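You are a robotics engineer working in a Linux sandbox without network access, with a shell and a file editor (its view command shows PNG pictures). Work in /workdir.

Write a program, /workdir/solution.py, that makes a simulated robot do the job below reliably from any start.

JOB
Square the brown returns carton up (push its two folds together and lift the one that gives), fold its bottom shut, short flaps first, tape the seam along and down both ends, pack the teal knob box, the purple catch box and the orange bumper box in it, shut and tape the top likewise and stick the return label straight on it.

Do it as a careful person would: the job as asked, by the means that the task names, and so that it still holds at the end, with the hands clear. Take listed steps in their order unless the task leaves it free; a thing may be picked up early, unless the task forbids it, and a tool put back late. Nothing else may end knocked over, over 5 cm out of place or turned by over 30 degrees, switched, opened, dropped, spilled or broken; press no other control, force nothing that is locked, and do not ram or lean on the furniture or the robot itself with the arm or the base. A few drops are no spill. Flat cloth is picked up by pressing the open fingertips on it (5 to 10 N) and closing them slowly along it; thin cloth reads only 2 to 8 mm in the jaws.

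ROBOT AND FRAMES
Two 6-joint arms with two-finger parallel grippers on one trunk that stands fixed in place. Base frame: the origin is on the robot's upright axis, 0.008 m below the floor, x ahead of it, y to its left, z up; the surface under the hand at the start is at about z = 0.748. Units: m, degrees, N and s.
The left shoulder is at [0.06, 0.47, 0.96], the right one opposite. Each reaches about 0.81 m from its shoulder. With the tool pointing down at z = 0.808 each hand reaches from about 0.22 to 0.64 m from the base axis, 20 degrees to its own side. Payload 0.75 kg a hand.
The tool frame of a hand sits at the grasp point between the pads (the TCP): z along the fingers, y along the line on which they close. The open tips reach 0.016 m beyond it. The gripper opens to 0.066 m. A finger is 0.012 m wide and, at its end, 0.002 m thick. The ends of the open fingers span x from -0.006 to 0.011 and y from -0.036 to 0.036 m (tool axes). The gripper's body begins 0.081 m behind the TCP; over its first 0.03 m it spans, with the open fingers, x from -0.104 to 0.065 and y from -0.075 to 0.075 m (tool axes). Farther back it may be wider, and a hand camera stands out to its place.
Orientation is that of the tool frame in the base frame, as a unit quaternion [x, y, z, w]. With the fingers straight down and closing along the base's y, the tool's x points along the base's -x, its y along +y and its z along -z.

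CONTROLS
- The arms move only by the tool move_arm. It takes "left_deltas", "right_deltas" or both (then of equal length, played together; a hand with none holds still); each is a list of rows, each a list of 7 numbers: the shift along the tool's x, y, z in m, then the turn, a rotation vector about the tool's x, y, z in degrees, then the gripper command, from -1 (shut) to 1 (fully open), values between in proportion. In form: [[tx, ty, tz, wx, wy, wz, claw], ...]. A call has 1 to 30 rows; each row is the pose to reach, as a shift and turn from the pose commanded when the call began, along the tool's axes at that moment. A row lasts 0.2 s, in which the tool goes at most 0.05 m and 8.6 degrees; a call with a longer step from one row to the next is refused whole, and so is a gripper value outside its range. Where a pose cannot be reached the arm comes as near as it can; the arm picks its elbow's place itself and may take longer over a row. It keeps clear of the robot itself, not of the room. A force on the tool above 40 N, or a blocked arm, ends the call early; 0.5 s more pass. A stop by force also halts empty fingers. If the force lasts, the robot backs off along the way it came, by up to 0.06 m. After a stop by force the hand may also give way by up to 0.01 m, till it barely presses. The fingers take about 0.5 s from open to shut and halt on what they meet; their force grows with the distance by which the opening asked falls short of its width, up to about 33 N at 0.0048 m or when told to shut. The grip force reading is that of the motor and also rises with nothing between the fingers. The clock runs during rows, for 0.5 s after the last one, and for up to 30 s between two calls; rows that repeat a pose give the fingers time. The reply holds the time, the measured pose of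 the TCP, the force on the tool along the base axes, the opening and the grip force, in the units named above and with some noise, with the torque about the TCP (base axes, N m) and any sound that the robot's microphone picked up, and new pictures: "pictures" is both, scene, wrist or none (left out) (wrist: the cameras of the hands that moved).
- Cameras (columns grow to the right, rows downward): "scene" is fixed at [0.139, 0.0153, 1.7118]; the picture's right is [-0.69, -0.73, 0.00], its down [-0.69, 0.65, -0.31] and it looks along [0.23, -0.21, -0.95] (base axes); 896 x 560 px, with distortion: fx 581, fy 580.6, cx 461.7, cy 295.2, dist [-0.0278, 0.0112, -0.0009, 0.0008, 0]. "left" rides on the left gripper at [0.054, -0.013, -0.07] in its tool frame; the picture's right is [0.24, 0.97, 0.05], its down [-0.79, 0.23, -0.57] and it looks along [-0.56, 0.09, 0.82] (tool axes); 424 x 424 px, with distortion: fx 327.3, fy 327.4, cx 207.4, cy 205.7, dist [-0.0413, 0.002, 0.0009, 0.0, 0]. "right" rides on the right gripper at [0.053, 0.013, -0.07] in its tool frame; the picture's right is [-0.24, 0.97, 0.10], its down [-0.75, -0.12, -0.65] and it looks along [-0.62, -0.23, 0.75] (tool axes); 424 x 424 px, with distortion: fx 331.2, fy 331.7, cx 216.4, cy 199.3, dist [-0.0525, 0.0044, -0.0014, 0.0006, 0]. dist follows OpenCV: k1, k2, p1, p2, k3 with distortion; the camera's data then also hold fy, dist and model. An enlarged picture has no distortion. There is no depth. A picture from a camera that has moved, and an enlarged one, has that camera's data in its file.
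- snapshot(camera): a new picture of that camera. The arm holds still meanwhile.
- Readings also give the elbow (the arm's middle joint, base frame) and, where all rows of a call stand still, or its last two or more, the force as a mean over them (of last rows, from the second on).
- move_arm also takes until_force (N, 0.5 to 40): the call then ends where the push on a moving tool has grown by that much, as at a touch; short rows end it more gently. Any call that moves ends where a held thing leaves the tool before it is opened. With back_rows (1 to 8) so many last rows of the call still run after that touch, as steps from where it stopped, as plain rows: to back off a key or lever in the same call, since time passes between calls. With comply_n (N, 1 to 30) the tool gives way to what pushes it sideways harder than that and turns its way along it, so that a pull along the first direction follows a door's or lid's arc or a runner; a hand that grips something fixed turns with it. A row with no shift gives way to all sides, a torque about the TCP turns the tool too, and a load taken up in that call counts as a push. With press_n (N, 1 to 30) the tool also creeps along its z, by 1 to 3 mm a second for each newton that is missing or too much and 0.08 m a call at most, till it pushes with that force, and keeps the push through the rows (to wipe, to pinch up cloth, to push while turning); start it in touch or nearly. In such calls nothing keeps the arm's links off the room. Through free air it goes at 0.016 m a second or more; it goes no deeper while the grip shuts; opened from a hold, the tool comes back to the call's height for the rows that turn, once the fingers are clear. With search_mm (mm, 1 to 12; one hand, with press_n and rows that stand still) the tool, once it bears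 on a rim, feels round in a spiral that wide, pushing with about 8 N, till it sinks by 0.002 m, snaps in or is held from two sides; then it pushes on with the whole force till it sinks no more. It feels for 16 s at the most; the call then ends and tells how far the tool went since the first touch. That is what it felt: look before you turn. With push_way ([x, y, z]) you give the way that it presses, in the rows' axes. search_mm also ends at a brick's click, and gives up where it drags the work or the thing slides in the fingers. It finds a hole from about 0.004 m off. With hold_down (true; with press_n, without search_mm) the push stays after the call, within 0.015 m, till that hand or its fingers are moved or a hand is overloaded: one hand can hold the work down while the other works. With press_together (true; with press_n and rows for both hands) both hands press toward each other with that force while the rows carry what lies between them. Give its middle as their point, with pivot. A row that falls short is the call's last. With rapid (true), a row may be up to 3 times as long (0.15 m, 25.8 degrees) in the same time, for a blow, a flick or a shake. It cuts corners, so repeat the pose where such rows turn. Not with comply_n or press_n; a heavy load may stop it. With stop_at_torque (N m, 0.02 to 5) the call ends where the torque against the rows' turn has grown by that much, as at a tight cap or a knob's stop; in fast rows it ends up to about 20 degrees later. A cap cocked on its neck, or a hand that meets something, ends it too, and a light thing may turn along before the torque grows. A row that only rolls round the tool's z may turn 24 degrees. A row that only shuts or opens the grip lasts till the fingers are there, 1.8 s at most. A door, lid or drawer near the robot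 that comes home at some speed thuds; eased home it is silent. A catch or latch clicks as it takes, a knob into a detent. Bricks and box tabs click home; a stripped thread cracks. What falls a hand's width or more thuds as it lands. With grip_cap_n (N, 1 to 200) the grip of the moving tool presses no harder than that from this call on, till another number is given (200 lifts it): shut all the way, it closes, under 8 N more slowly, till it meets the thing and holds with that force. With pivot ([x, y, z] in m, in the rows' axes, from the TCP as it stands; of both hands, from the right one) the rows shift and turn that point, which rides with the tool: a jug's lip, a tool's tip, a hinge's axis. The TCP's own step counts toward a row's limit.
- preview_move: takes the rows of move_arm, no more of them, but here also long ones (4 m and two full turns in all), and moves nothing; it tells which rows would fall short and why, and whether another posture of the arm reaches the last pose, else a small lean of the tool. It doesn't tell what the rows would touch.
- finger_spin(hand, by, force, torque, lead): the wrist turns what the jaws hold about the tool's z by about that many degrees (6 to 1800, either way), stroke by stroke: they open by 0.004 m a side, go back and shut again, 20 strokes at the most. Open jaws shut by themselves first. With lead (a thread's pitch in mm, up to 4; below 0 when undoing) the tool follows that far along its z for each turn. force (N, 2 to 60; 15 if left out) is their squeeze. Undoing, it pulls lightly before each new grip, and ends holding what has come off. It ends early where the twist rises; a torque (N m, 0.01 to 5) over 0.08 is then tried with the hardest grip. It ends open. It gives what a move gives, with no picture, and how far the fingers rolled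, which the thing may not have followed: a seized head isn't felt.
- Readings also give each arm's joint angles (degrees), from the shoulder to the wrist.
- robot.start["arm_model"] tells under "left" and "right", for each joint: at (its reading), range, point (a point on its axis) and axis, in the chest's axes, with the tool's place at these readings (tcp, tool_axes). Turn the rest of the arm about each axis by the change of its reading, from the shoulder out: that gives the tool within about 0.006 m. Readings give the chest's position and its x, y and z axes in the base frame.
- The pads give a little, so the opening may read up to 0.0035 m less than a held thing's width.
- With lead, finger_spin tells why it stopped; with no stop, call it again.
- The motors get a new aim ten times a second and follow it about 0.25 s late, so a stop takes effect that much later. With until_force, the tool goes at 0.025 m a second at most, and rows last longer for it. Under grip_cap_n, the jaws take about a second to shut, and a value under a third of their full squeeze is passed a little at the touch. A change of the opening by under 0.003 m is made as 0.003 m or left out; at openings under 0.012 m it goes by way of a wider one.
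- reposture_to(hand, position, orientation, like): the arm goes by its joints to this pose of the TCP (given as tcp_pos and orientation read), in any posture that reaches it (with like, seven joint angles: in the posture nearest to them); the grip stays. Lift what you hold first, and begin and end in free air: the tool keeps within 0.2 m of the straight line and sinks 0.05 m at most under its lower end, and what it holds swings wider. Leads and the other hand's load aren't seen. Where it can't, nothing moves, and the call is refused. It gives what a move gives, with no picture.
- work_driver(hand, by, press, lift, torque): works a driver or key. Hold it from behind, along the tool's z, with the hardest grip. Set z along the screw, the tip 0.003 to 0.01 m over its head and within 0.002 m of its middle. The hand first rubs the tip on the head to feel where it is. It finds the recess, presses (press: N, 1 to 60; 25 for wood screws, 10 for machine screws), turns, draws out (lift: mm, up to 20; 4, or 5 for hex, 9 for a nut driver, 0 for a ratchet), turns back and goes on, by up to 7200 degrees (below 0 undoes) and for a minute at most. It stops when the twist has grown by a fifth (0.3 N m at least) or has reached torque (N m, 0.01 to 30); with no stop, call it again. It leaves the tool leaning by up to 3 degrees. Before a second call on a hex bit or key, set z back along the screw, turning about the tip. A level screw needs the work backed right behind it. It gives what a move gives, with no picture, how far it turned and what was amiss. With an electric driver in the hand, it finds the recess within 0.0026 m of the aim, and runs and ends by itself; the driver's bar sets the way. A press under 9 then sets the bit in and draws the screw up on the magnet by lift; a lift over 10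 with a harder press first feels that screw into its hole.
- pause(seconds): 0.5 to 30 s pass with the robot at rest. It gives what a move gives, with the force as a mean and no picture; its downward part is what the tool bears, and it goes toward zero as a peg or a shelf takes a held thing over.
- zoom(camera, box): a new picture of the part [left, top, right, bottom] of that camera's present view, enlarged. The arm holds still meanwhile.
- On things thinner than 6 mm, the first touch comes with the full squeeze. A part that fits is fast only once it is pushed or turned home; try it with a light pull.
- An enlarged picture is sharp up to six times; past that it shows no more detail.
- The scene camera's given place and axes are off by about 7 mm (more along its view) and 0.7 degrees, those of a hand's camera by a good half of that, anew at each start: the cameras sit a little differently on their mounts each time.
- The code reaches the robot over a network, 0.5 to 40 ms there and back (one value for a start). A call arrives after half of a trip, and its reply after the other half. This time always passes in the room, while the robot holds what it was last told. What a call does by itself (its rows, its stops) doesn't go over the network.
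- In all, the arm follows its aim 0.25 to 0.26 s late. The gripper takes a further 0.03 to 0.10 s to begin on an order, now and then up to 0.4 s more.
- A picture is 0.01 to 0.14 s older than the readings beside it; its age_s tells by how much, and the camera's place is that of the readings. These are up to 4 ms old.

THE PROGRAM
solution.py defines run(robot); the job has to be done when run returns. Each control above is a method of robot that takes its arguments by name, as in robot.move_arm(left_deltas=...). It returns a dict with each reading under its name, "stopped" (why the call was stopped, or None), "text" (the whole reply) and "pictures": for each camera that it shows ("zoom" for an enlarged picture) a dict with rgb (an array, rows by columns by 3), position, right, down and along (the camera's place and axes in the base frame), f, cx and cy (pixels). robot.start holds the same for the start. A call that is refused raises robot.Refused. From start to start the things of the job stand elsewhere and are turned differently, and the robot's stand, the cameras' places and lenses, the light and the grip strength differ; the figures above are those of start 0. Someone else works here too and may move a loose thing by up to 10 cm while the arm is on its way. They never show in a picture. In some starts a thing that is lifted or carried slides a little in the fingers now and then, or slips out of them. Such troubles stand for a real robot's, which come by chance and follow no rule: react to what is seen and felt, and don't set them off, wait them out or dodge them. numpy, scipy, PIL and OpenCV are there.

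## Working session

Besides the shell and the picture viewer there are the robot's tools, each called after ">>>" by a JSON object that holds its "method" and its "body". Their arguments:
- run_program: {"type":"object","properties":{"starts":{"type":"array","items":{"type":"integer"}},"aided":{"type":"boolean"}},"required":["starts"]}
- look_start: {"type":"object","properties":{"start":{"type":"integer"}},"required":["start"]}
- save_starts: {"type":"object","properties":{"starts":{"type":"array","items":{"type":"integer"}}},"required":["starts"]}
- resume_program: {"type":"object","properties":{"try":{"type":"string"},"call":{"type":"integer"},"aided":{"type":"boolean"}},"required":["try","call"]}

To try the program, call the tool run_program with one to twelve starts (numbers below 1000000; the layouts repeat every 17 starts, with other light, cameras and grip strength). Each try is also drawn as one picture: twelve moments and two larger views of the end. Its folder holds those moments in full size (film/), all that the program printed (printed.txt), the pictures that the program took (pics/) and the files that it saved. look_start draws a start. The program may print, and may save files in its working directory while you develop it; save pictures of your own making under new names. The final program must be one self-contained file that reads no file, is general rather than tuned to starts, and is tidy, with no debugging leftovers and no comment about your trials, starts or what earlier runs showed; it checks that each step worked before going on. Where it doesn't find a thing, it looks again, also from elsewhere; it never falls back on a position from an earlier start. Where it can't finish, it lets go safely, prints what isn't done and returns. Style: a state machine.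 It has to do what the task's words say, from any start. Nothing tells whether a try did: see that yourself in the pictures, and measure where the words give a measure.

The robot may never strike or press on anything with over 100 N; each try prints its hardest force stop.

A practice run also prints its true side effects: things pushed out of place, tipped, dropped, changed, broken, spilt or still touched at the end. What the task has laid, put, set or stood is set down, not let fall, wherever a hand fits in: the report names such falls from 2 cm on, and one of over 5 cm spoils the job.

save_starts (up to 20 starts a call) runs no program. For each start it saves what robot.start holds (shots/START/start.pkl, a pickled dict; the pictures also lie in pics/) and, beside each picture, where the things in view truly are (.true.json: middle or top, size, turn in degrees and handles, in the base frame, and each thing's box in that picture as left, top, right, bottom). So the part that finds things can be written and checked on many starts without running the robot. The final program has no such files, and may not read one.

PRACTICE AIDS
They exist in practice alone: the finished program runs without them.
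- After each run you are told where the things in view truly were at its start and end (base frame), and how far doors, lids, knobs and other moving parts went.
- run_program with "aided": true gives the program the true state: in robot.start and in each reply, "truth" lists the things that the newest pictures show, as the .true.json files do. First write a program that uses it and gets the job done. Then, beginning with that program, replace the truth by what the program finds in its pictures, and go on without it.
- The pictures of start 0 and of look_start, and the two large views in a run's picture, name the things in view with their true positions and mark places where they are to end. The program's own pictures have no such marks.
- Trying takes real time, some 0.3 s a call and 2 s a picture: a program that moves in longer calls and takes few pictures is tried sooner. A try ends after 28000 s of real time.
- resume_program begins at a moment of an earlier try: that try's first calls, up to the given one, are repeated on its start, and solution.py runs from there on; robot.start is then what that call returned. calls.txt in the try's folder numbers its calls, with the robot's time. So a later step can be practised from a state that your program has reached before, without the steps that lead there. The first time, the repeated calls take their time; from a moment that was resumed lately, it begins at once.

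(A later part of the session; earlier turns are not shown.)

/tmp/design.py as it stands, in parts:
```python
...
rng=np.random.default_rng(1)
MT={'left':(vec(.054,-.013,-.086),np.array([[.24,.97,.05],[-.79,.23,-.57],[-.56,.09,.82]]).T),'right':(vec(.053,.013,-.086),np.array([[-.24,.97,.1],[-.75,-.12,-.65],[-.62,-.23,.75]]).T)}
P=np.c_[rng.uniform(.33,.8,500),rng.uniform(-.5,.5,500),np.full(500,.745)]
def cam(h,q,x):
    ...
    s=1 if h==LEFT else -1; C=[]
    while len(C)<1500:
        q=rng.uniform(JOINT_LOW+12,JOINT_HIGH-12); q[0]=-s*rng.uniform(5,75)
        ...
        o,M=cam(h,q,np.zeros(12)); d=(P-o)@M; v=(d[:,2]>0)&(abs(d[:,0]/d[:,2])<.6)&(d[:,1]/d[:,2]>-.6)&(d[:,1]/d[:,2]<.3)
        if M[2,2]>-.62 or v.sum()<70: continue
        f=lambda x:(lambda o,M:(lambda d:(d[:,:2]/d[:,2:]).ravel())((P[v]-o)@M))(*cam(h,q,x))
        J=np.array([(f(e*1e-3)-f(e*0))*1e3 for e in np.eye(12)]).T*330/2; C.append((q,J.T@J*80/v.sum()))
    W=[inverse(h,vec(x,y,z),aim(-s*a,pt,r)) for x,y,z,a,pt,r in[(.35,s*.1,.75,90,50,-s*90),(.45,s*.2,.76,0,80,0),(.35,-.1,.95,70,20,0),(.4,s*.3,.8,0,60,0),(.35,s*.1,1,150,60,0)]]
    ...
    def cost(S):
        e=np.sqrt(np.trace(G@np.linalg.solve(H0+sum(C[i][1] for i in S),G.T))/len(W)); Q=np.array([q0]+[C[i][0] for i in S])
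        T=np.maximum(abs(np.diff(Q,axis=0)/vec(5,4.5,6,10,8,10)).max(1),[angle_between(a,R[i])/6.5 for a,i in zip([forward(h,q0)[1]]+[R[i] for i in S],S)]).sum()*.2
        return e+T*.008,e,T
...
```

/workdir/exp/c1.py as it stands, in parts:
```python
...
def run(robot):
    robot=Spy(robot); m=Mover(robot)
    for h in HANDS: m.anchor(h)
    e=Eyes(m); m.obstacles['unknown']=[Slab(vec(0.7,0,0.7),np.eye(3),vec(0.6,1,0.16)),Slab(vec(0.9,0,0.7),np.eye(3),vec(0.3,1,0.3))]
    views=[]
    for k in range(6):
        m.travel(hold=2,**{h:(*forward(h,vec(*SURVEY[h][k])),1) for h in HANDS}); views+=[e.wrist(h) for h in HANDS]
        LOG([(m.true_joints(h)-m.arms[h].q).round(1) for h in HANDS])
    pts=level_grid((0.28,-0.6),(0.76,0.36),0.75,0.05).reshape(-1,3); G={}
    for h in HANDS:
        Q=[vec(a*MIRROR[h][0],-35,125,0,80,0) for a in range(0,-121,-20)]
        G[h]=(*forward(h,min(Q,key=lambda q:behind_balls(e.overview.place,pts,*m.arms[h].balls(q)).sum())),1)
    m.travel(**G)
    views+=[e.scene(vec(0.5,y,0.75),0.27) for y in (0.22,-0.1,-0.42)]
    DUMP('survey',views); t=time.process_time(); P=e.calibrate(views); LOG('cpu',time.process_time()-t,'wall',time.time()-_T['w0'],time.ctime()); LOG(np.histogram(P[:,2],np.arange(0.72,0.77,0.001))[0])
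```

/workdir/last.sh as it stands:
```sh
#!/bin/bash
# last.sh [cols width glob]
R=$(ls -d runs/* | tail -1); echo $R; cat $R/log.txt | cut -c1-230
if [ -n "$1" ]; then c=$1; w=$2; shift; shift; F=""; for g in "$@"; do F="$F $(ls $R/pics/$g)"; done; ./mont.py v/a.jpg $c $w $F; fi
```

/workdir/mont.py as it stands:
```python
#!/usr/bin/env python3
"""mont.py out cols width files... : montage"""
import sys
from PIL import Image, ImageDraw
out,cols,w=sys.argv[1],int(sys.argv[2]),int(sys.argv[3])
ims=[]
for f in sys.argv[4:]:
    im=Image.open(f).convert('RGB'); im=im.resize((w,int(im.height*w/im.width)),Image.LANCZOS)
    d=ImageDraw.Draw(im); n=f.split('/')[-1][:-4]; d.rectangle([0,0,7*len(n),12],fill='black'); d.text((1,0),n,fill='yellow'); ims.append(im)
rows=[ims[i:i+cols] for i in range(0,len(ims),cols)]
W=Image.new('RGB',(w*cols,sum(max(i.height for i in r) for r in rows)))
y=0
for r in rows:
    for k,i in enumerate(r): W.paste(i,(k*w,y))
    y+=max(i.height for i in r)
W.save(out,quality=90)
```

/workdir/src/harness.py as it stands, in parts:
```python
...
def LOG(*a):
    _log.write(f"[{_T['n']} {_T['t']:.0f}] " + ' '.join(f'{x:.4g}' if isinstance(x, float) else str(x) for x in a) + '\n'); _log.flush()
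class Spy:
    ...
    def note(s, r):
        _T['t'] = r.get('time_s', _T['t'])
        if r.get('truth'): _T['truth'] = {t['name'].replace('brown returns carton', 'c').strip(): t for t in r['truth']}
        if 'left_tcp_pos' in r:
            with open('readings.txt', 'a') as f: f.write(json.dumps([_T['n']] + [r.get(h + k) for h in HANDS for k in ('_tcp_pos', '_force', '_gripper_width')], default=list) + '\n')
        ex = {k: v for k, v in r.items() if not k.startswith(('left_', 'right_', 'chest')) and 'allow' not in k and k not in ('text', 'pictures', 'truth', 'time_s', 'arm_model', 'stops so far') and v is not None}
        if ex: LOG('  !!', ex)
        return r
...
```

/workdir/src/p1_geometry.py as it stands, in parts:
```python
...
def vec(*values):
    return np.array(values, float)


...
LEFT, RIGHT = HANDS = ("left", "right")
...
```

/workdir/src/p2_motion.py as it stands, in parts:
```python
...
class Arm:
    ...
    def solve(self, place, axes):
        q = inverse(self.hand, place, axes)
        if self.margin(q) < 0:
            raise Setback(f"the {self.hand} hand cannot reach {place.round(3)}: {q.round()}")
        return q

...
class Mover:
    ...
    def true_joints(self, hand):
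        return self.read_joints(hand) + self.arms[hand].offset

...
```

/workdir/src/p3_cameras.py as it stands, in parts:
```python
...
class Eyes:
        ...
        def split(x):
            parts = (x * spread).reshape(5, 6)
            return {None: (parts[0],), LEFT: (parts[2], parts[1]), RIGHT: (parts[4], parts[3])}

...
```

```bash
cd /workdir; ./last.sh 5 360 '*.png'; cat runs/045*/calls.txt | cut -c1-100 | head -8
```

```text
runs/047_start10
[4 7]   !! {'taken': ''}
[5 7]   !! {'taken': ''}
[5 7] [array([ 0. , -0. ,  0.2,  0.3, -0.4, -0.2]), array([ 0.1, -0.1,  0.2, -0.1, -0.3,  0.2])]
[7 12]   !! {'taken': ''}
[8 12]   !! {'taken': ''}
[8 12] [array([ 0.2,  0.1, -0. , -0. , -0.2, -0.3]), array([-0. ,  0.2, -0.4, -0.1, -0.1,  0. ])]
[10 18]   !! {'taken': ''}
[11 18]   !! {'taken': ''}
[11 18] [array([ 0. , -0.1,  0.2,  0.3,  0.1, -0.1]), array([-0. , -0.1,  0.1, -0.3,  0.2, -0. ])]
[13 23]   !! {'taken': ''}
[14 23]   !! {'taken': ''}
[14 23] [array([ 0. , -0.1,  0.1,  0.2,  0.1,  0.2]), array([-0.1,  0. , -0.1, -0.2,  0.3, -0.4])]
[16 26]   !! {'taken': ''}
[17 26]   !! {'taken': ''}
[17 26] [array([-0. , -0.1,  0. , -0. ,  0.1,  0.1]), array([ 0. ,  0. ,  0.4, -1.1, -0.1,  0.7])]
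[19 30]   !! {'taken': ''}
[20 30]   !! {'taken': ''}
[20 30] [array([-0. ,  0. , -0.1, -0.1,  0.4,  0.2]), array([ 0.2, -0.1,  0.1, -0.1, -0. , -0.1])]
[23 39]   !! {'2.25 times; it has an f, cx and cy of its own': ''}
[24 39]   !! {'1.93 times; it has an f, cx and cy of its own': ''}
[25 39]   !! {'1.90 times; it has an f, cx and cy of its own': ''}
[25 39] calib [139 129 115 102 135  42  46  29 142 115   1  51 126 140 101] 0.2762 [ 0.     0.    -0.005 -0.431  0.188 -0.299] [array([-0.217, -0.32 ,  0.469, -0.059, -2.2  ,  3.352]), array([-0.82 , -0.16 ,  0.063,  1.305, -0.184
[25 39] cpu 8.878 wall 33.8 Mon Jan  4 23:05:25 2027
[25 39] [ 0  0  0  0  0  0  0  0  0  0  0  0  0  0  0  0  1  0  0  1  0  2  1  1  2  9 15 10  2  2  1  3  2  7 12  8  9 20 21 53  6  0  1  1  2  0  0  1  1  0]
cat: 'runs/045*/calls.txt': No such file or directory
```

View /workdir/v/a.jpg

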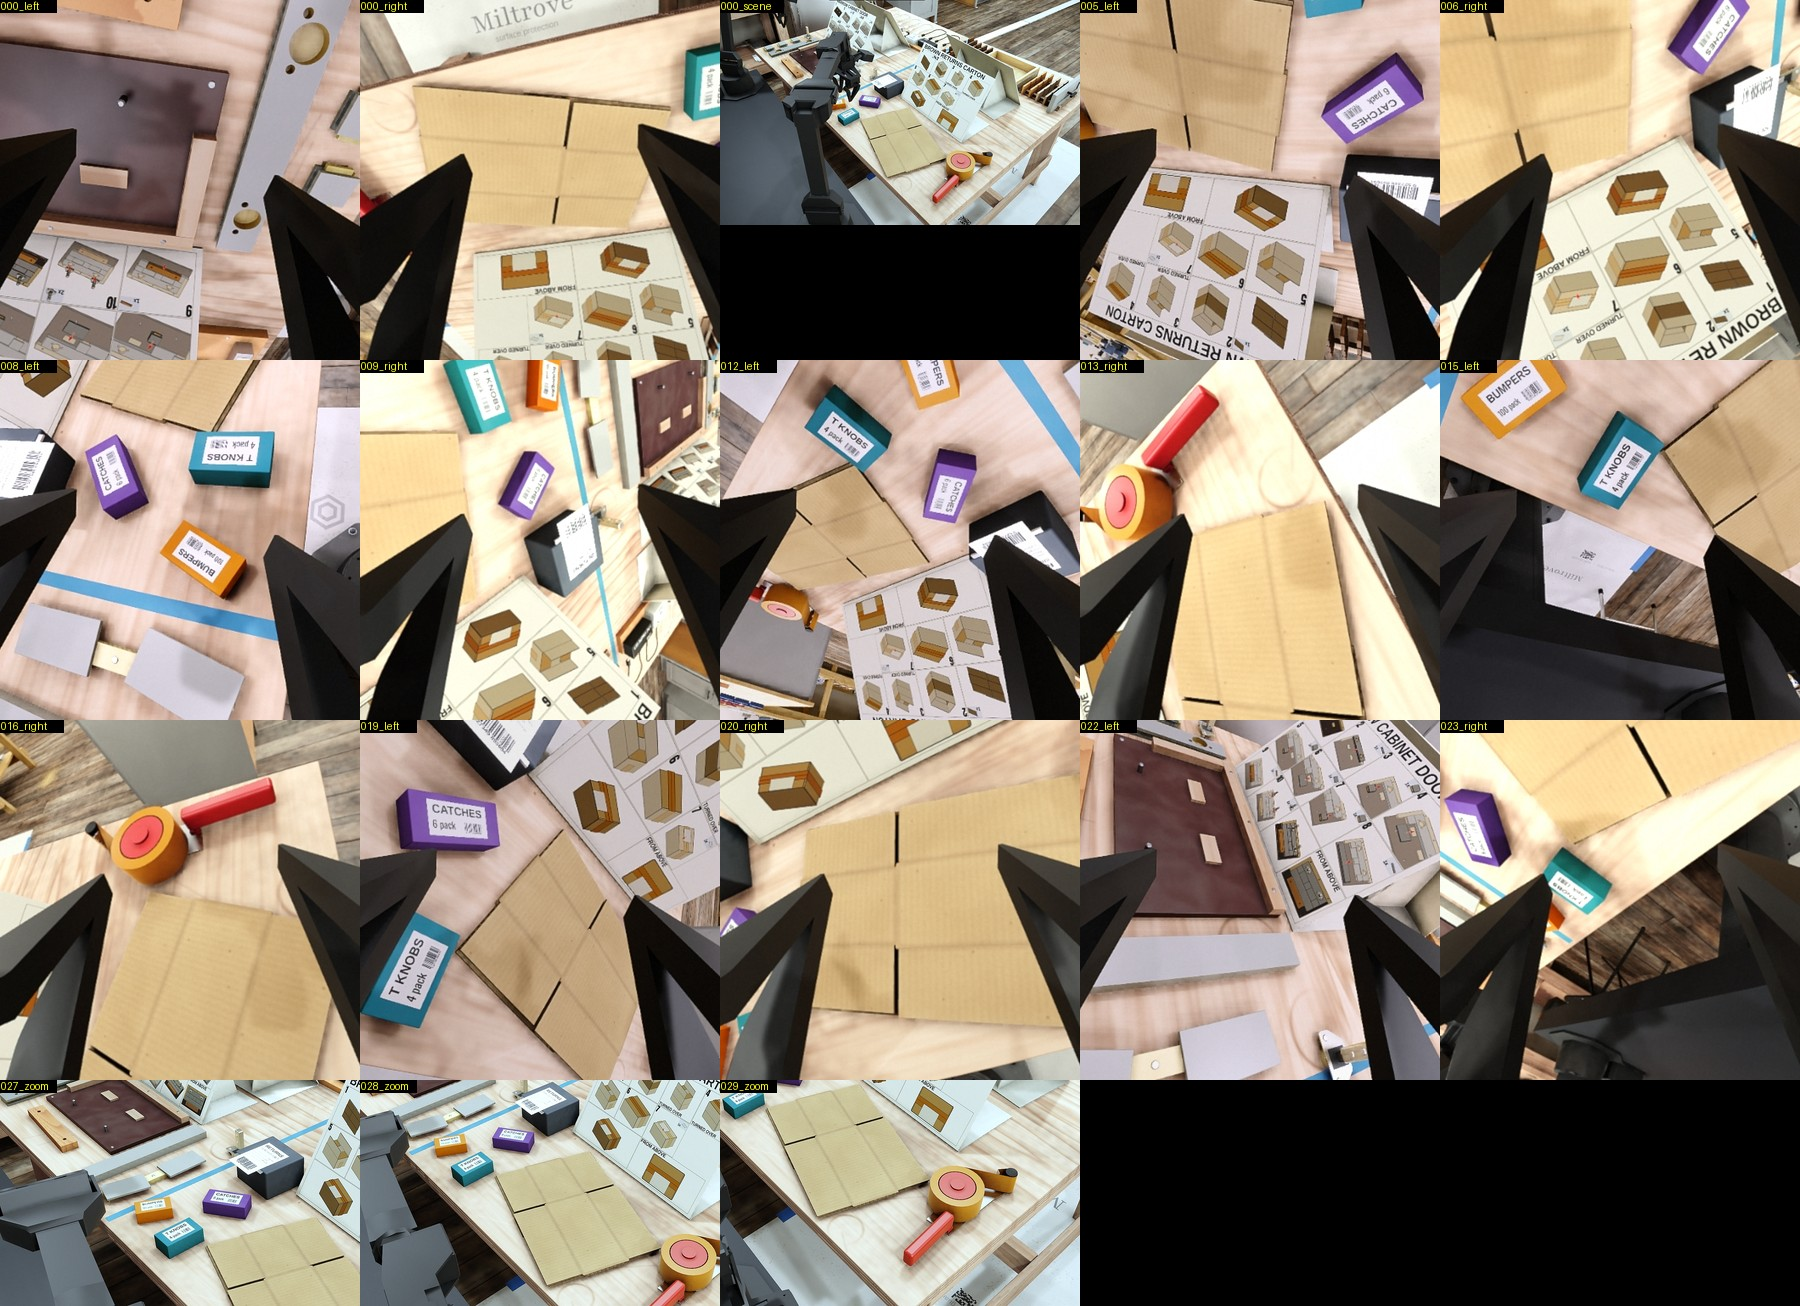

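```bash
cd /workdir; python3 - <<'E'
s=open('/tmp/design.py').read()
s=s.replace("P=np.c_[rng.uniform(.33,.8,500),rng.uniform(-.5,.5,500),np.full(500,.745)]","""t=rng.uniform(0,1,150); P0=np.vstack([np.c_[.18+.1*t,rng.uniform(-.14,.14,150),.75+.15*t],np.c_[rng.uniform(-.1,.08,25),rng.uniform(.25,.42,25),np.full(25,.78)],np.c_[rng.uniform(.1,.2,15),rng.uniform(.3,.36,15),np.full(15,.82)],np.c_[rng.uniform(-.12,.15,30),rng.uniform(-.35,.7,30),np.full(30,.745)]])
P=np.vstack([P0+vec(x,y,0) for x,y in[(.51,-.21),(.33,-.12),(.45,-.34),(.445,-.07),(.35,-.28)]]); grp=np.repeat(range(5),len(P0))""")
s=s.replace("if M[2,2]>-.62 or v.sum()<70: continue","if M[2,2]>-.6 or np.bincount(grp,v).min()<20: continue")
s=s.replace("C.append((q,J.T@J*80/v.sum()))","g=np.repeat(grp[v],2); C.append((q,np.array([J[g==k].T@J[g==k]*60/(60+(g==k).sum()/2) for k in range(5)])))")
s=s.replace("e=np.sqrt(np.trace(G@np.linalg.solve(H0+sum(C[i][1] for i in S),G.T))/len(W));","e=np.sqrt(np.trace(G@np.linalg.solve(H0+sum(C[i][1] for i in set(S)),G.T),axis1=1,axis2=2).mean()/len(W));")
s=s.replace("len(C)<1500","len(C)<700").replace("T*.008","T*.004")
open('/tmp/design.py','w').write(s)
E
time python3 /tmp/design.py
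```

```text
left (np.float64(0.4540654516442871), np.float64(0.3989692805082499), np.float64(13.77404278400929))
[(-53, 12, 93, 13, 60, -63), (-40, 9, 110, -44, 31, -23), (-10, 2, 114, -37, 82, -2), (-17, 30, 62, -53, 76, -13), (-31, 29, 60, -59, 60, -119), (-14, -8, 141, -84, 29, -105), (-60, 17, 108, 77, 42, 29)]
[[0.37 0.39 0.33 0.54 0.5  0.39 0.43]
 [0.12 0.1  0.29 0.15 0.02 0.28 0.1 ]
 [0.96 0.94 0.96 1.05 1.1  0.93 0.94]]
right (np.float64(0.43800559842510867), np.float64(0.38450731522238657), np.float64(13.374570800680528))
[(41, 20, 90, -9, 61, 67), (35, 25, 72, 16, 67, 33), (5, 20, 81, 59, 87, -2), (10, -30, 150, 78, 39, -5), (14, 14, 78, 45, 61, 120), (51, 25, 97, -82, 75, -54), (22, -23, 142, -52, 29, -72)]
[[ 0.44  0.47  0.48  0.33  0.54  0.51  0.4 ]
 [-0.18 -0.12 -0.24 -0.29 -0.21 -0.24 -0.42]
 [ 0.91  0.97  1.05  0.99  1.09  1.    0.97]]
real	0m30.209s
user	0m29.717s
sys	0m0.148s
```

```bash
cd /workdir; python3 - <<'E'
s=open('exp/c1.py').read().split('\n')
s[0]="SURVEY = {LEFT: [(-60, 15, 107, 77, 42, 29), (-53, 12, 93, 13, 60, -63), (-40, 9, 110, -44, 31, -23), (-14, -10, 139, -84, 29, -105), (-31, 29, 60, -59, 60, -119), (-17, 28, 62, -53, 76, -13), (-10, 2, 114, -37, 82, -2)],"
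s[1]="          RIGHT: [(22, -23, 142, -52, 29, -72), (51, 25, 97, -82, 75, -54), (41, 18, 89, -9, 61, 67), (14, 14, 78, 45, 61, 120), (35, 24, 72, 16, 67, 33), (5, 20, 81, 59, 87, -2), (10, -30, 150, 78, 39, -5)]}"
open('exp/c1.py','w').write('\n'.join(s).replace('range(6)','range(7)').replace("    LOG([(m.true_joints(h)-m.arms[h].q).round(1) for h in HANDS])",""))
s=open('src/harness.py').read().replace("and 'allow' not in k and","and 'allow' not in k and 'taken' not in k and 'times;' not in k and"); open('src/harness.py','w').write(s)
E
cat src/p1_geometry.py src/p2_motion.py src/p3_cameras.py src/harness.py exp/c1.py > solution.py
```

```text
(no output)
```

>>> {"method": "run_program", "body": {"starts": [102,103,36,3,4,5,6,7,9,44,12,15], "aided": true}}

```text
start 102: the program ran to its end; ended at 45 s after 28 calls; force stops 0; side effects: none; picture: runs/048_start102/film.png
truly, at the start (base frame, m): brown returns carton middle [0.357, -0.201, 0.75], turned -76.0 degrees; teal knob box middle [0.276, 0.021, 0.766], turned 25.0 degrees; brown returns carton inside top [0.313, -0.212, 0.826], turned -76.0 degrees; purple catch box middle [0.389, 0.064, 0.765], turned 85.0 degrees; orange bumper box middle [0.256, 0.129, 0.763], turned 48.0 degrees; return label middle [0.53, 0.081, 0.823], turned -108.0 degrees; brown returns carton back wall middle [0.393, -0.346, 0.759], turned to 178.0 degrees (shut 90.0, open 0.0); brown returns carton back bottom flap middle [0.307, -0.368, 0.759], turned to 0.0 degrees (shut 90.0, open 0.0); brown returns carton back top flap middle [0.479, -0.325, 0.759], turned to 0.0 degrees (shut 90.0, open 0.0); brown returns carton front bottom flap middle [0.27, -0.223, 0.75], turned to 0.0 degrees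 (shut 90.0, open 0.0); brown returns carton left wall middle [0.348, -0.167, 0.756], turned to 2.0 degrees (shut 90.0, open 0.0); brown returns carton left bottom flap middle [0.266, -0.188, 0.756], turned to 0.0 degrees (shut 90.0, open 0.0); brown returns carton front top flap middle [0.443, -0.179, 0.75], turned to 0.0 degrees (shut 90.0, open 0.0); brown returns carton left top flap middle [0.43, -0.146, 0.756], turned to 0.0 degrees (shut 90.0, open 0.0); door panel middle [0.26, 0.218, 0.763], turned 4.0 degrees; door panel middle [0.395, 0.228, 0.763], turned 4.0 degrees
truly, at the end (base frame, m): brown returns carton middle [0.357, -0.201, 0.75], turned -76.0 degrees; teal knob box middle [0.276, 0.021, 0.766], turned 25.0 degrees; brown returns carton inside top [0.313, -0.212, 0.826], turned -76.0 degrees; purple catch box middle [0.389, 0.064, 0.765], turned 85.0 degrees; orange bumper box middle [0.256, 0.129, 0.763], turned 48.0 degrees; return label middle [0.53, 0.081, 0.823], turned -108.0 degrees; locking bar middle [0.221, 0.51, 0.758], turned -97.0 degrees; brown returns carton back bottom flap middle [0.307, -0.368, 0.759], turned to 0.0 degrees (shut 90.0, open 0.0); brown returns carton back wall middle [0.393, -0.346, 0.759], turned to 178.0 degrees (shut 90.0, open 0.0); plain stile middle [0.362, 0.326, 0.757], turned -176.0 degrees; door panel middle [0.26, 0.218, 0.763], turned 4.0 degrees; brown returns carton back top flap middle [0.479, -0.325, 0.759], turned to 0.0 degrees (shut 90.0, open 0.0); brown returns carton front bottom flap middle [0.27, -0.223, 0.75], turned to 0.0 degrees (shut 90.0, open 0.0); door panel middle [0.395, 0.228, 0.763], turned 4.0 degrees; red tape gun middle [0.535, -0.559, 0.777], turned 21.0 degrees; brown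 returns carton left bottom flap middle [0.266, -0.188, 0.756], turned to 0.0 degrees (shut 90.0, open 0.0)
truly, parts that move: brown returns carton back wall turns from 90 (shut) to 0 (open) degrees: 178 at the start, 178 to 178 on the way, 178 at the end; brown returns carton back bottom flap turns from 90 (shut) to 0 (open) degrees: 0 at the start, 0 to 0 on the way, 0 at the end; brown returns carton back top flap turns from 90 (shut) to 0 (open) degrees: 0 at the start, 0 to 0 on the way, 0 at the end; brown returns carton front bottom flap turns from 90 (shut) to 0 (open) degrees: 0 at the start, 0 to 0 on the way, 0 at the end; brown returns carton left wall turns from 90 (shut) to 0 (open) degrees: 2 at the start, 2 to 2 on the way, 2 at the end; brown returns carton left bottom flap turns from 90 (shut) to 0 (open) degrees: 0 at the start, 0 to 0 on the way, 0 at the end; brown returns carton front top flap turns from 90 (shut) to 0 (open) degrees: 0 at the start, 0 to 0 on the way, 0 at the end; brown returns carton left top flap turns from 90 (shut) to 0 (open) degrees: 0 at the start, 0 to 0 on the way, 0 at the end

start 103: the program ran to its end; ended at 44 s after 28 calls; force stops 0; side effects: none; picture: runs/048_start103/film.png
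truly, at the start (base frame, m): brown returns carton middle [0.461, -0.157, 0.735], turned -94.0 degrees; teal knob box middle [0.489, 0.078, 0.751], turned -168.0 degrees; brown returns carton inside top [0.416, -0.154, 0.811], turned -94.0 degrees; purple catch box middle [0.43, 0.146, 0.75], turned -5.0 degrees; orange bumper box middle [0.489, -0.01, 0.748], turned -168.0 degrees; return label middle [0.6, 0.065, 0.808], turned -94.0 degrees; brown returns carton back bottom flap middle [0.363, -0.301, 0.744], turned to 0.0 degrees (shut 90.0, open 0.0); brown returns carton front bottom flap middle [0.372, -0.152, 0.735], turned to 0.0 degrees (shut 90.0, open 0.0); brown returns carton left bottom flap middle [0.378, -0.117, 0.741], turned to 0.0 degrees (shut 90.0, open 0.0); brown returns carton back wall middle [0.452, -0.307, 0.744], turned to 178.0 degrees (shut 90.0, open 0.0); brown returns carton left wall middle [0.463, -0.122, 0.741], turned to 2.0 degrees (shut 90.0, open 0.0); brown returns carton back top flap middle [0.54, -0.312, 0.744], turned to 0.0 degrees (shut 90.0, open 0.0); brown returns carton front top flap middle [0.55, -0.163, 0.735], turned to 0.0 degrees (shut 90.0, open 0.0); brown returns carton left top flap middle [0.548, -0.127, 0.741], turned to 0.0 degrees (shut 90.0, open 0.0); door panel middle [0.401, 0.247, 0.748], turned -4.0 degrees; red tape gun middle [0.453, -0.522, 0.762], turned 0.0 degrees
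truly, at the end (base frame, m): brown returns carton middle [0.461, -0.157, 0.735], turned -94.0 degrees; teal knob box middle [0.489, 0.078, 0.751], turned -168.0 degrees; brown returns carton inside top [0.416, -0.154, 0.811], turned -94.0 degrees; purple catch box middle [0.43, 0.146, 0.75], turned -5.0 degrees; orange bumper box middle [0.489, -0.01, 0.748], turned -168.0 degrees; return label middle [0.6, 0.065, 0.808], turned -94.0 degrees; brown returns carton right bottom flap middle [0.365, -0.336, 0.737], turned to -0.0 degrees (shut 90.0, open 0.0); red tape gun middle [0.453, -0.522, 0.762], turned 0.0 degrees; brown returns carton back bottom flap middle [0.363, -0.301, 0.744], turned to 0.0 degrees (shut 90.0, open 0.0); brown returns carton right wall middle [0.449, -0.342, 0.737], turned to 2.0 degrees (shut 90.0, open 0.0); brown returns carton back wall middle [0.452, -0.307, 0.744], turned to 178.0 degrees (shut 90.0, open 0.0); brown returns carton back top flap middle [0.54, -0.312, 0.744], turned to 0.0 degrees (shut 90.0, open 0.0); door panel middle [0.401, 0.247, 0.748], turned -4.0 degrees
truly, parts that move: brown returns carton back bottom flap turns from 90 (shut) to 0 (open) degrees: 0 at the start, 0 to 0 on the way, 0 at the end; brown returns carton front bottom flap turns from 90 (shut) to 0 (open) degrees: 0 at the start, 0 to 0 on the way, 0 at the end; brown returns carton left bottom flap turns from 90 (shut) to 0 (open) degrees: 0 at the start, 0 to 0 on the way, 0 at the end; brown returns carton back wall turns from 90 (shut) to 0 (open) degrees: 178 at the start, 178 to 178 on the way, 178 at the end; brown returns carton left wall turns from 90 (shut) to 0 (open) degrees: 2 at the start, 2 to 2 on the way, 2 at the end; brown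 returns carton back top flap turns from 90 (shut) to 0 (open) degrees: 0 at the start, 0 to 0 on the way, 0 at the end; brown returns carton front top flap turns from 90 (shut) to 0 (open) degrees: 0 at the start, 0 to 0 on the way, 0 at the end; brown returns carton left top flap turns from 90 (shut) to 0 (open) degrees: 0 at the start, 0 to 0 on the way, 0 at the end

start 36: the program ran to its end; ended at 46 s after 28 calls; force stops 0; side effects: none; picture: runs/048_start36/film.png
truly, at the start (base frame, m): brown returns carton middle [0.443, 0.001, 0.745], turned -88.0 degrees; teal knob box middle [0.247, 0.131, 0.761], turned -127.0 degrees; brown returns carton inside top [0.398, 0.0, 0.822], turned -88.0 degrees; purple catch box middle [0.381, 0.179, 0.76], turned -142.0 degrees; orange bumper box middle [0.233, 0.264, 0.758], turned 21.0 degrees; return label middle [0.503, 0.23, 0.818], turned -66.0 degrees; door panel middle [0.395, 0.372, 0.758], turned 7.0 degrees; press-in hinge middle [0.521, 0.408, 0.779], turned -41.0 degrees; label feeder middle [0.527, 0.24, 0.781], turned -66.0 degrees; door panel middle [0.252, 0.357, 0.758], turned 10.0 degrees; plain stile middle [0.343, 0.469, 0.753], turned -172.0 degrees; brown returns carton front bottom flap middle [0.354, -0.002, 0.745], turned to 0.0 degrees (shut 90.0, open 0.0); brown returns carton left bottom flap middle [0.357, 0.034, 0.752], turned to 0.0 degrees (shut 90.0, open 0.0); brown returns carton back bottom flap middle [0.359, -0.151, 0.754], turned to 0.0 degrees (shut 90.0, open 0.0); brown returns carton right bottom flap middle [0.364, -0.186, 0.748], turned to -0.0 degrees (shut 90.0, open 0.0); brown returns carton left wall middle [0.441, 0.036, 0.752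], turned to 2.0 degrees (shut 90.0, open 0.0)
truly, at the end (base frame, m): brown returns carton middle [0.443, 0.001, 0.745], turned -88.0 degrees; teal knob box middle [0.247, 0.131, 0.761], turned -127.0 degrees; brown returns carton inside top [0.398, 0.0, 0.822], turned -88.0 degrees; purple catch box middle [0.381, 0.179, 0.76], turned -142.0 degrees; orange bumper box middle [0.233, 0.264, 0.758], turned 21.0 degrees; return label middle [0.503, 0.23, 0.818], turned -66.0 degrees; plain stile middle [0.343, 0.469, 0.753], turned -172.0 degrees; door panel middle [0.252, 0.357, 0.758], turned 10.0 degrees; door panel middle [0.395, 0.372, 0.758], turned 7.0 degrees; press-in hinge middle [0.521, 0.408, 0.779], turned -41.0 degrees; locking bar middle [0.185, 0.736, 0.753], turned -86.0 degrees; label feeder middle [0.527, 0.24, 0.781], turned -66.0 degrees
truly, parts that move: brown returns carton front bottom flap turns from 90 (shut) to 0 (open) degrees: 0 at the start, 0 to 0 on the way, 0 at the end; brown returns carton left bottom flap turns from 90 (shut) to 0 (open) degrees: 0 at the start, 0 to 0 on the way, 0 at the end; brown returns carton back bottom flap turns from 90 (shut) to 0 (open) degrees: 0 at the start, 0 to 0 on the way, 0 at the end; brown returns carton right bottom flap turns from 90 (shut) to 0 (open) degrees: -0 at the start, -0 to -0 on the way, -0 at the end; brown returns carton left wall turns from 90 (shut) to 0 (open) degrees: 2 at the start, 2 to 2 on the way, 2 at the end; brown returns carton left top flap turns from 90 (shut) to 0 (open) degrees: 0 at the start, 0 to 0 on the way, 0 at the end; brown returns carton front top flap turns from 90 (shut) to 0 (open) degrees: 0 at the start, 0 to 0 on the way, 0 at the end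; brown returns carton back wall turns from 90 (shut) to 0 (open) degrees: 178 at the start, 178 to 178 on the way, 178 at the end

start 3: the program ran to its end; ended at 45 s after 28 calls; force stops 0; side effects: none; picture: runs/048_start3/film.png
truly, at the start (base frame, m): brown returns carton middle [0.32, -0.1, 0.743], turned -77.0 degrees; teal knob box middle [0.303, 0.136, 0.759], turned 157.0 degrees; brown returns carton inside top [0.276, -0.11, 0.82], turned -77.0 degrees; purple catch box middle [0.405, 0.107, 0.758], turned 60.0 degrees; orange bumper box middle [0.362, 0.21, 0.756], turned 170.0 degrees; return label middle [0.514, 0.079, 0.816], turned -92.0 degrees; brown returns carton left wall middle [0.312, -0.066, 0.75], turned to 2.0 degrees (shut 90.0, open 0.0); brown returns carton back wall middle [0.353, -0.246, 0.752], turned to 178.0 degrees (shut 90.0, open 0.0); brown returns carton front bottom flap middle [0.233, -0.12, 0.743], turned to 0.0 degrees (shut 90.0, open 0.0); brown returns carton left bottom flap middle [0.229, -0.085, 0.75], turned to 0.0 degrees (shut 90.0, open 0.0); brown returns carton back bottom flap middle [0.267, -0.266, 0.752], turned to 0.0 degrees (shut 90.0, open 0.0); brown returns carton front top flap middle [0.406, -0.08, 0.743], turned to 0.0 degrees (shut 90.0, open 0.0); brown returns carton left top flap middle [0.395, -0.047, 0.75], turned to 0.0 degrees (shut 90.0, open 0.0); brown returns carton back top flap middle [0.44, -0.226, 0.752], turned to 0.0 degrees (shut 90.0, open 0.0); door panel middle [0.322, 0.286, 0.756], turned -5.0 degrees; door panel middle [0.457, 0.273, 0.756], turned -5.0 degrees
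truly, at the end (base frame, m): brown returns carton middle [0.32, -0.1, 0.743], turned -77.0 degrees; teal knob box middle [0.303, 0.136, 0.759], turned 157.0 degrees; brown returns carton inside top [0.276, -0.11, 0.82], turned -77.0 degrees; purple catch box middle [0.405, 0.107, 0.758], turned 60.0 degrees; orange bumper box middle [0.362, 0.21, 0.756], turned 170.0 degrees; return label middle [0.514, 0.079, 0.816], turned -92.0 degrees; door panel middle [0.322, 0.286, 0.756], turned -5.0 degrees; locking bar middle [0.343, 0.648, 0.75], turned -88.0 degrees; red tape gun middle [0.354, -0.466, 0.77], turned 46.0 degrees; plain stile middle [0.463, 0.353, 0.751], turned 174.0 degrees; door panel middle [0.457, 0.273, 0.756], turned -5.0 degrees
truly, parts that move: brown returns carton left wall turns from 90 (shut) to 0 (open) degrees: 2 at the start, 2 to 2 on the way, 2 at the end; brown returns carton back wall turns from 90 (shut) to 0 (open) degrees: 178 at the start, 178 to 178 on the way, 178 at the end; brown returns carton front bottom flap turns from 90 (shut) to 0 (open) degrees: 0 at the start, 0 to 0 on the way, 0 at the end; brown returns carton left bottom flap turns from 90 (shut) to 0 (open) degrees: 0 at the start, 0 to 0 on the way, 0 at the end; brown returns carton back bottom flap turns from 90 (shut) to 0 (open) degrees: 0 at the start, 0 to 0 on the way, 0 at the end; brown returns carton front top flap turns from 90 (shut) to 0 (open) degrees: 0 at the start, 0 to 0 on the way, 0 at the end; brown returns carton left top flap turns from 90 (shut) to 0 (open) degrees: 0 at the start, 0 to 0 on the way, 0 at the end; brown returns carton back top flap turns from 90 (shut) to 0 (open) degrees: 0 at the start, 0 to 0 on the way, 0 at the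 end

start 4: the program ran to its end; ended at 45 s after 28 calls; force stops 0; side effects: none; picture: runs/048_start4/film.png
truly, at the start (base frame, m): brown returns carton middle [0.31, -0.05, 0.745], turned -73.0 degrees; teal knob box middle [0.284, 0.172, 0.763], turned 9.0 degrees; brown returns carton inside top [0.268, -0.064, 0.822], turned -73.0 degrees; purple catch box middle [0.388, 0.172, 0.762], turned 98.0 degrees; orange bumper box middle [0.332, 0.28, 0.76], turned -87.0 degrees; return label middle [0.512, 0.198, 0.819], turned -79.0 degrees; brown returns carton left wall middle [0.3, -0.017, 0.752], turned to 2.0 degrees (shut 90.0, open 0.0); brown returns carton left top flap middle [0.381, 0.009, 0.752], turned to 0.0 degrees (shut 90.0, open 0.0); brown returns carton front top flap middle [0.395, -0.023, 0.745], turned to 0.0 degrees (shut 90.0, open 0.0); brown returns carton back wall middle [0.355, -0.193, 0.754], turned to 178.0 degrees (shut 90.0, open 0.0); brown returns carton left bottom flap middle [0.219, -0.042, 0.752], turned to 0.0 degrees (shut 90.0, open 0.0); brown returns carton front bottom flap middle [0.226, -0.077, 0.745], turned to 0.0 degrees (shut 90.0, open 0.0); brown returns carton back top flap middle [0.44, -0.166, 0.754], turned to 0.0 degrees (shut 90.0, open 0.0); brown returns carton back bottom flap middle [0.271, -0.22, 0.754], turned to 0.0 degrees (shut 90.0, open 0.0); label feeder middle [0.537, 0.203, 0.781], turned -79.0 degrees; door panel middle [0.284, 0.373, 0.758], turned -9.0 degrees
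truly, at the end (base frame, m): brown returns carton middle [0.31, -0.05, 0.745], turned -73.0 degrees; teal knob box middle [0.284, 0.172, 0.763], turned 9.0 degrees; brown returns carton inside top [0.268, -0.064, 0.822], turned -73.0 degrees; purple catch box middle [0.388, 0.172, 0.762], turned 98.0 degrees; orange bumper box middle [0.332, 0.28, 0.76], turned -87.0 degrees; return label middle [0.512, 0.198, 0.819], turned -79.0 degrees; door panel middle [0.284, 0.373, 0.758], turned -9.0 degrees; plain stile middle [0.403, 0.462, 0.753], turned 180.0 degrees; door panel middle [0.434, 0.365, 0.758], turned 14.0 degrees; red tape gun middle [0.383, -0.411, 0.772], turned 35.0 degrees; locking bar middle [0.254, 0.692, 0.753], turned -80.0 degrees; press-in hinge middle [0.547, 0.386, 0.784], turned -58.0 degrees; brown returns carton back bottom flap middle [0.271, -0.22, 0.754], turned to 0.0 degrees (shut 90.0, open 0.0)
truly, parts that move: brown returns carton left wall turns from 90 (shut) to 0 (open) degrees: 2 at the start, 2 to 2 on the way, 2 at the end; brown returns carton left top flap turns from 90 (shut) to 0 (open) degrees: 0 at the start, 0 to 0 on the way, 0 at the end; brown returns carton front top flap turns from 90 (shut) to 0 (open) degrees: 0 at the start, 0 to 0 on the way, 0 at the end; brown returns carton back wall turns from 90 (shut) to 0 (open) degrees: 178 at the start, 178 to 178 on the way, 178 at the end; brown returns carton left bottom flap turns from 90 (shut) to 0 (open) degrees: 0 at the start, 0 to 0 on the way, 0 at the end; brown returns carton front bottom flap turns from 90 (shut) to 0 (open) degrees: 0 at the start, 0 to 0 on the way, 0 at the end; brown returns carton back top flap turns from 90 (shut) to 0 (open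) degrees: 0 at the start, 0 to 0 on the way, 0 at the end; brown returns carton back bottom flap turns from 90 (shut) to 0 (open) degrees: 0 at the start, 0 to 0 on the way, 0 at the end

start 5: the program ran to its end; ended at 45 s after 28 calls; force stops 0; side effects: none; picture: runs/048_start5/film.png
truly, at the start (base frame, m): brown returns carton middle [0.453, -0.269, 0.737], turned -94.0 degrees; teal knob box middle [0.331, -0.033, 0.754], turned -3.0 degrees; brown returns carton inside top [0.409, -0.266, 0.814], turned -94.0 degrees; purple catch box middle [0.469, 0.028, 0.753], turned 57.0 degrees; orange bumper box middle [0.331, 0.08, 0.751], turned 60.0 degrees; return label middle [0.586, -0.016, 0.81], turned -82.0 degrees; brown returns carton back wall middle [0.442, -0.419, 0.746], turned to 178.0 degrees (shut 90.0, open 0.0); brown returns carton back top flap middle [0.531, -0.425, 0.746], turned to 0.0 degrees (shut 90.0, open 0.0); brown returns carton back bottom flap middle [0.354, -0.412, 0.746], turned to 0.0 degrees (shut 90.0, open 0.0); brown returns carton left wall middle [0.456, -0.234, 0.743], turned to 2.0 degrees (shut 90.0, open 0.0); brown returns carton front top flap middle [0.542, -0.275, 0.737], turned to 0.0 degrees (shut 90.0, open 0.0); brown returns carton front bottom flap middle [0.365, -0.263, 0.737], turned to 0.0 degrees (shut 90.0, open 0.0); brown returns carton left top flap middle [0.54, -0.24, 0.743], turned to 0.0 degrees (shut 90.0, open 0.0); brown returns carton left bottom flap middle [0.371, -0.228, 0.743], turned to 0.0 degrees (shut 90.0, open 0.0); carton leaflet middle [0.721, -0.34, 0.868], turned -95.0 degrees; red tape gun middle [0.438, -0.622, 0.764], turned 27.0 degrees
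truly, at the end (base frame, m): brown returns carton middle [0.453, -0.269, 0.737], turned -94.0 degrees; teal knob box middle [0.331, -0.033, 0.754], turned -3.0 degrees; brown returns carton inside top [0.409, -0.266, 0.814], turned -94.0 degrees; purple catch box middle [0.469, 0.028, 0.753], turned 57.0 degrees; orange bumper box middle [0.331, 0.08, 0.751], turned 60.0 degrees; return label middle [0.586, -0.016, 0.81], turned -82.0 degrees; locking bar middle [0.366, 0.486, 0.744], turned -103.0 degrees; brown returns carton back bottom flap middle [0.354, -0.412, 0.746], turned to 0.0 degrees (shut 90.0, open 0.0); red tape gun middle [0.438, -0.622, 0.764], turned 27.0 degrees; brown returns carton back wall middle [0.442, -0.419, 0.746], turned to 178.0 degrees (shut 90.0, open 0.0); door panel middle [0.372, 0.175, 0.75], turned -17.0 degrees; brown returns carton back top flap middle [0.531, -0.425, 0.746], turned to 0.0 degrees (shut 90.0, open 0.0); plain stile middle [0.499, 0.266, 0.744], turned 175.0 degrees; brown returns carton front bottom flap middle [0.365, -0.263, 0.737], turned to 0.0 degrees (shut 90.0, open 0.0)
truly, parts that move: brown returns carton back wall turns from 90 (shut) to 0 (open) degrees: 178 at the start, 178 to 178 on the way, 178 at the end; brown returns carton back top flap turns from 90 (shut) to 0 (open) degrees: 0 at the start, 0 to 0 on the way, 0 at the end; brown returns carton back bottom flap turns from 90 (shut) to 0 (open) degrees: 0 at the start, 0 to 0 on the way, 0 at the end; brown returns carton left wall turns from 90 (shut) to 0 (open) degrees: 2 at the start, 2 to 2 on the way, 2 at the end; brown returns carton front top flap turns from 90 (shut) to 0 (open) degrees: 0 at the start, 0 to 0 on the way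, 0 at the end; brown returns carton front bottom flap turns from 90 (shut) to 0 (open) degrees: 0 at the start, 0 to 0 on the way, 0 at the end; brown returns carton left top flap turns from 90 (shut) to 0 (open) degrees: 0 at the start, 0 to 0 on the way, 0 at the end; brown returns carton left bottom flap turns from 90 (shut) to 0 (open) degrees: 0 at the start, 0 to 0 on the way, 0 at the end

start 6: the program ran to its end; ended at 44 s after 28 calls; force stops 0; side effects: none; picture: runs/048_start6/film.png
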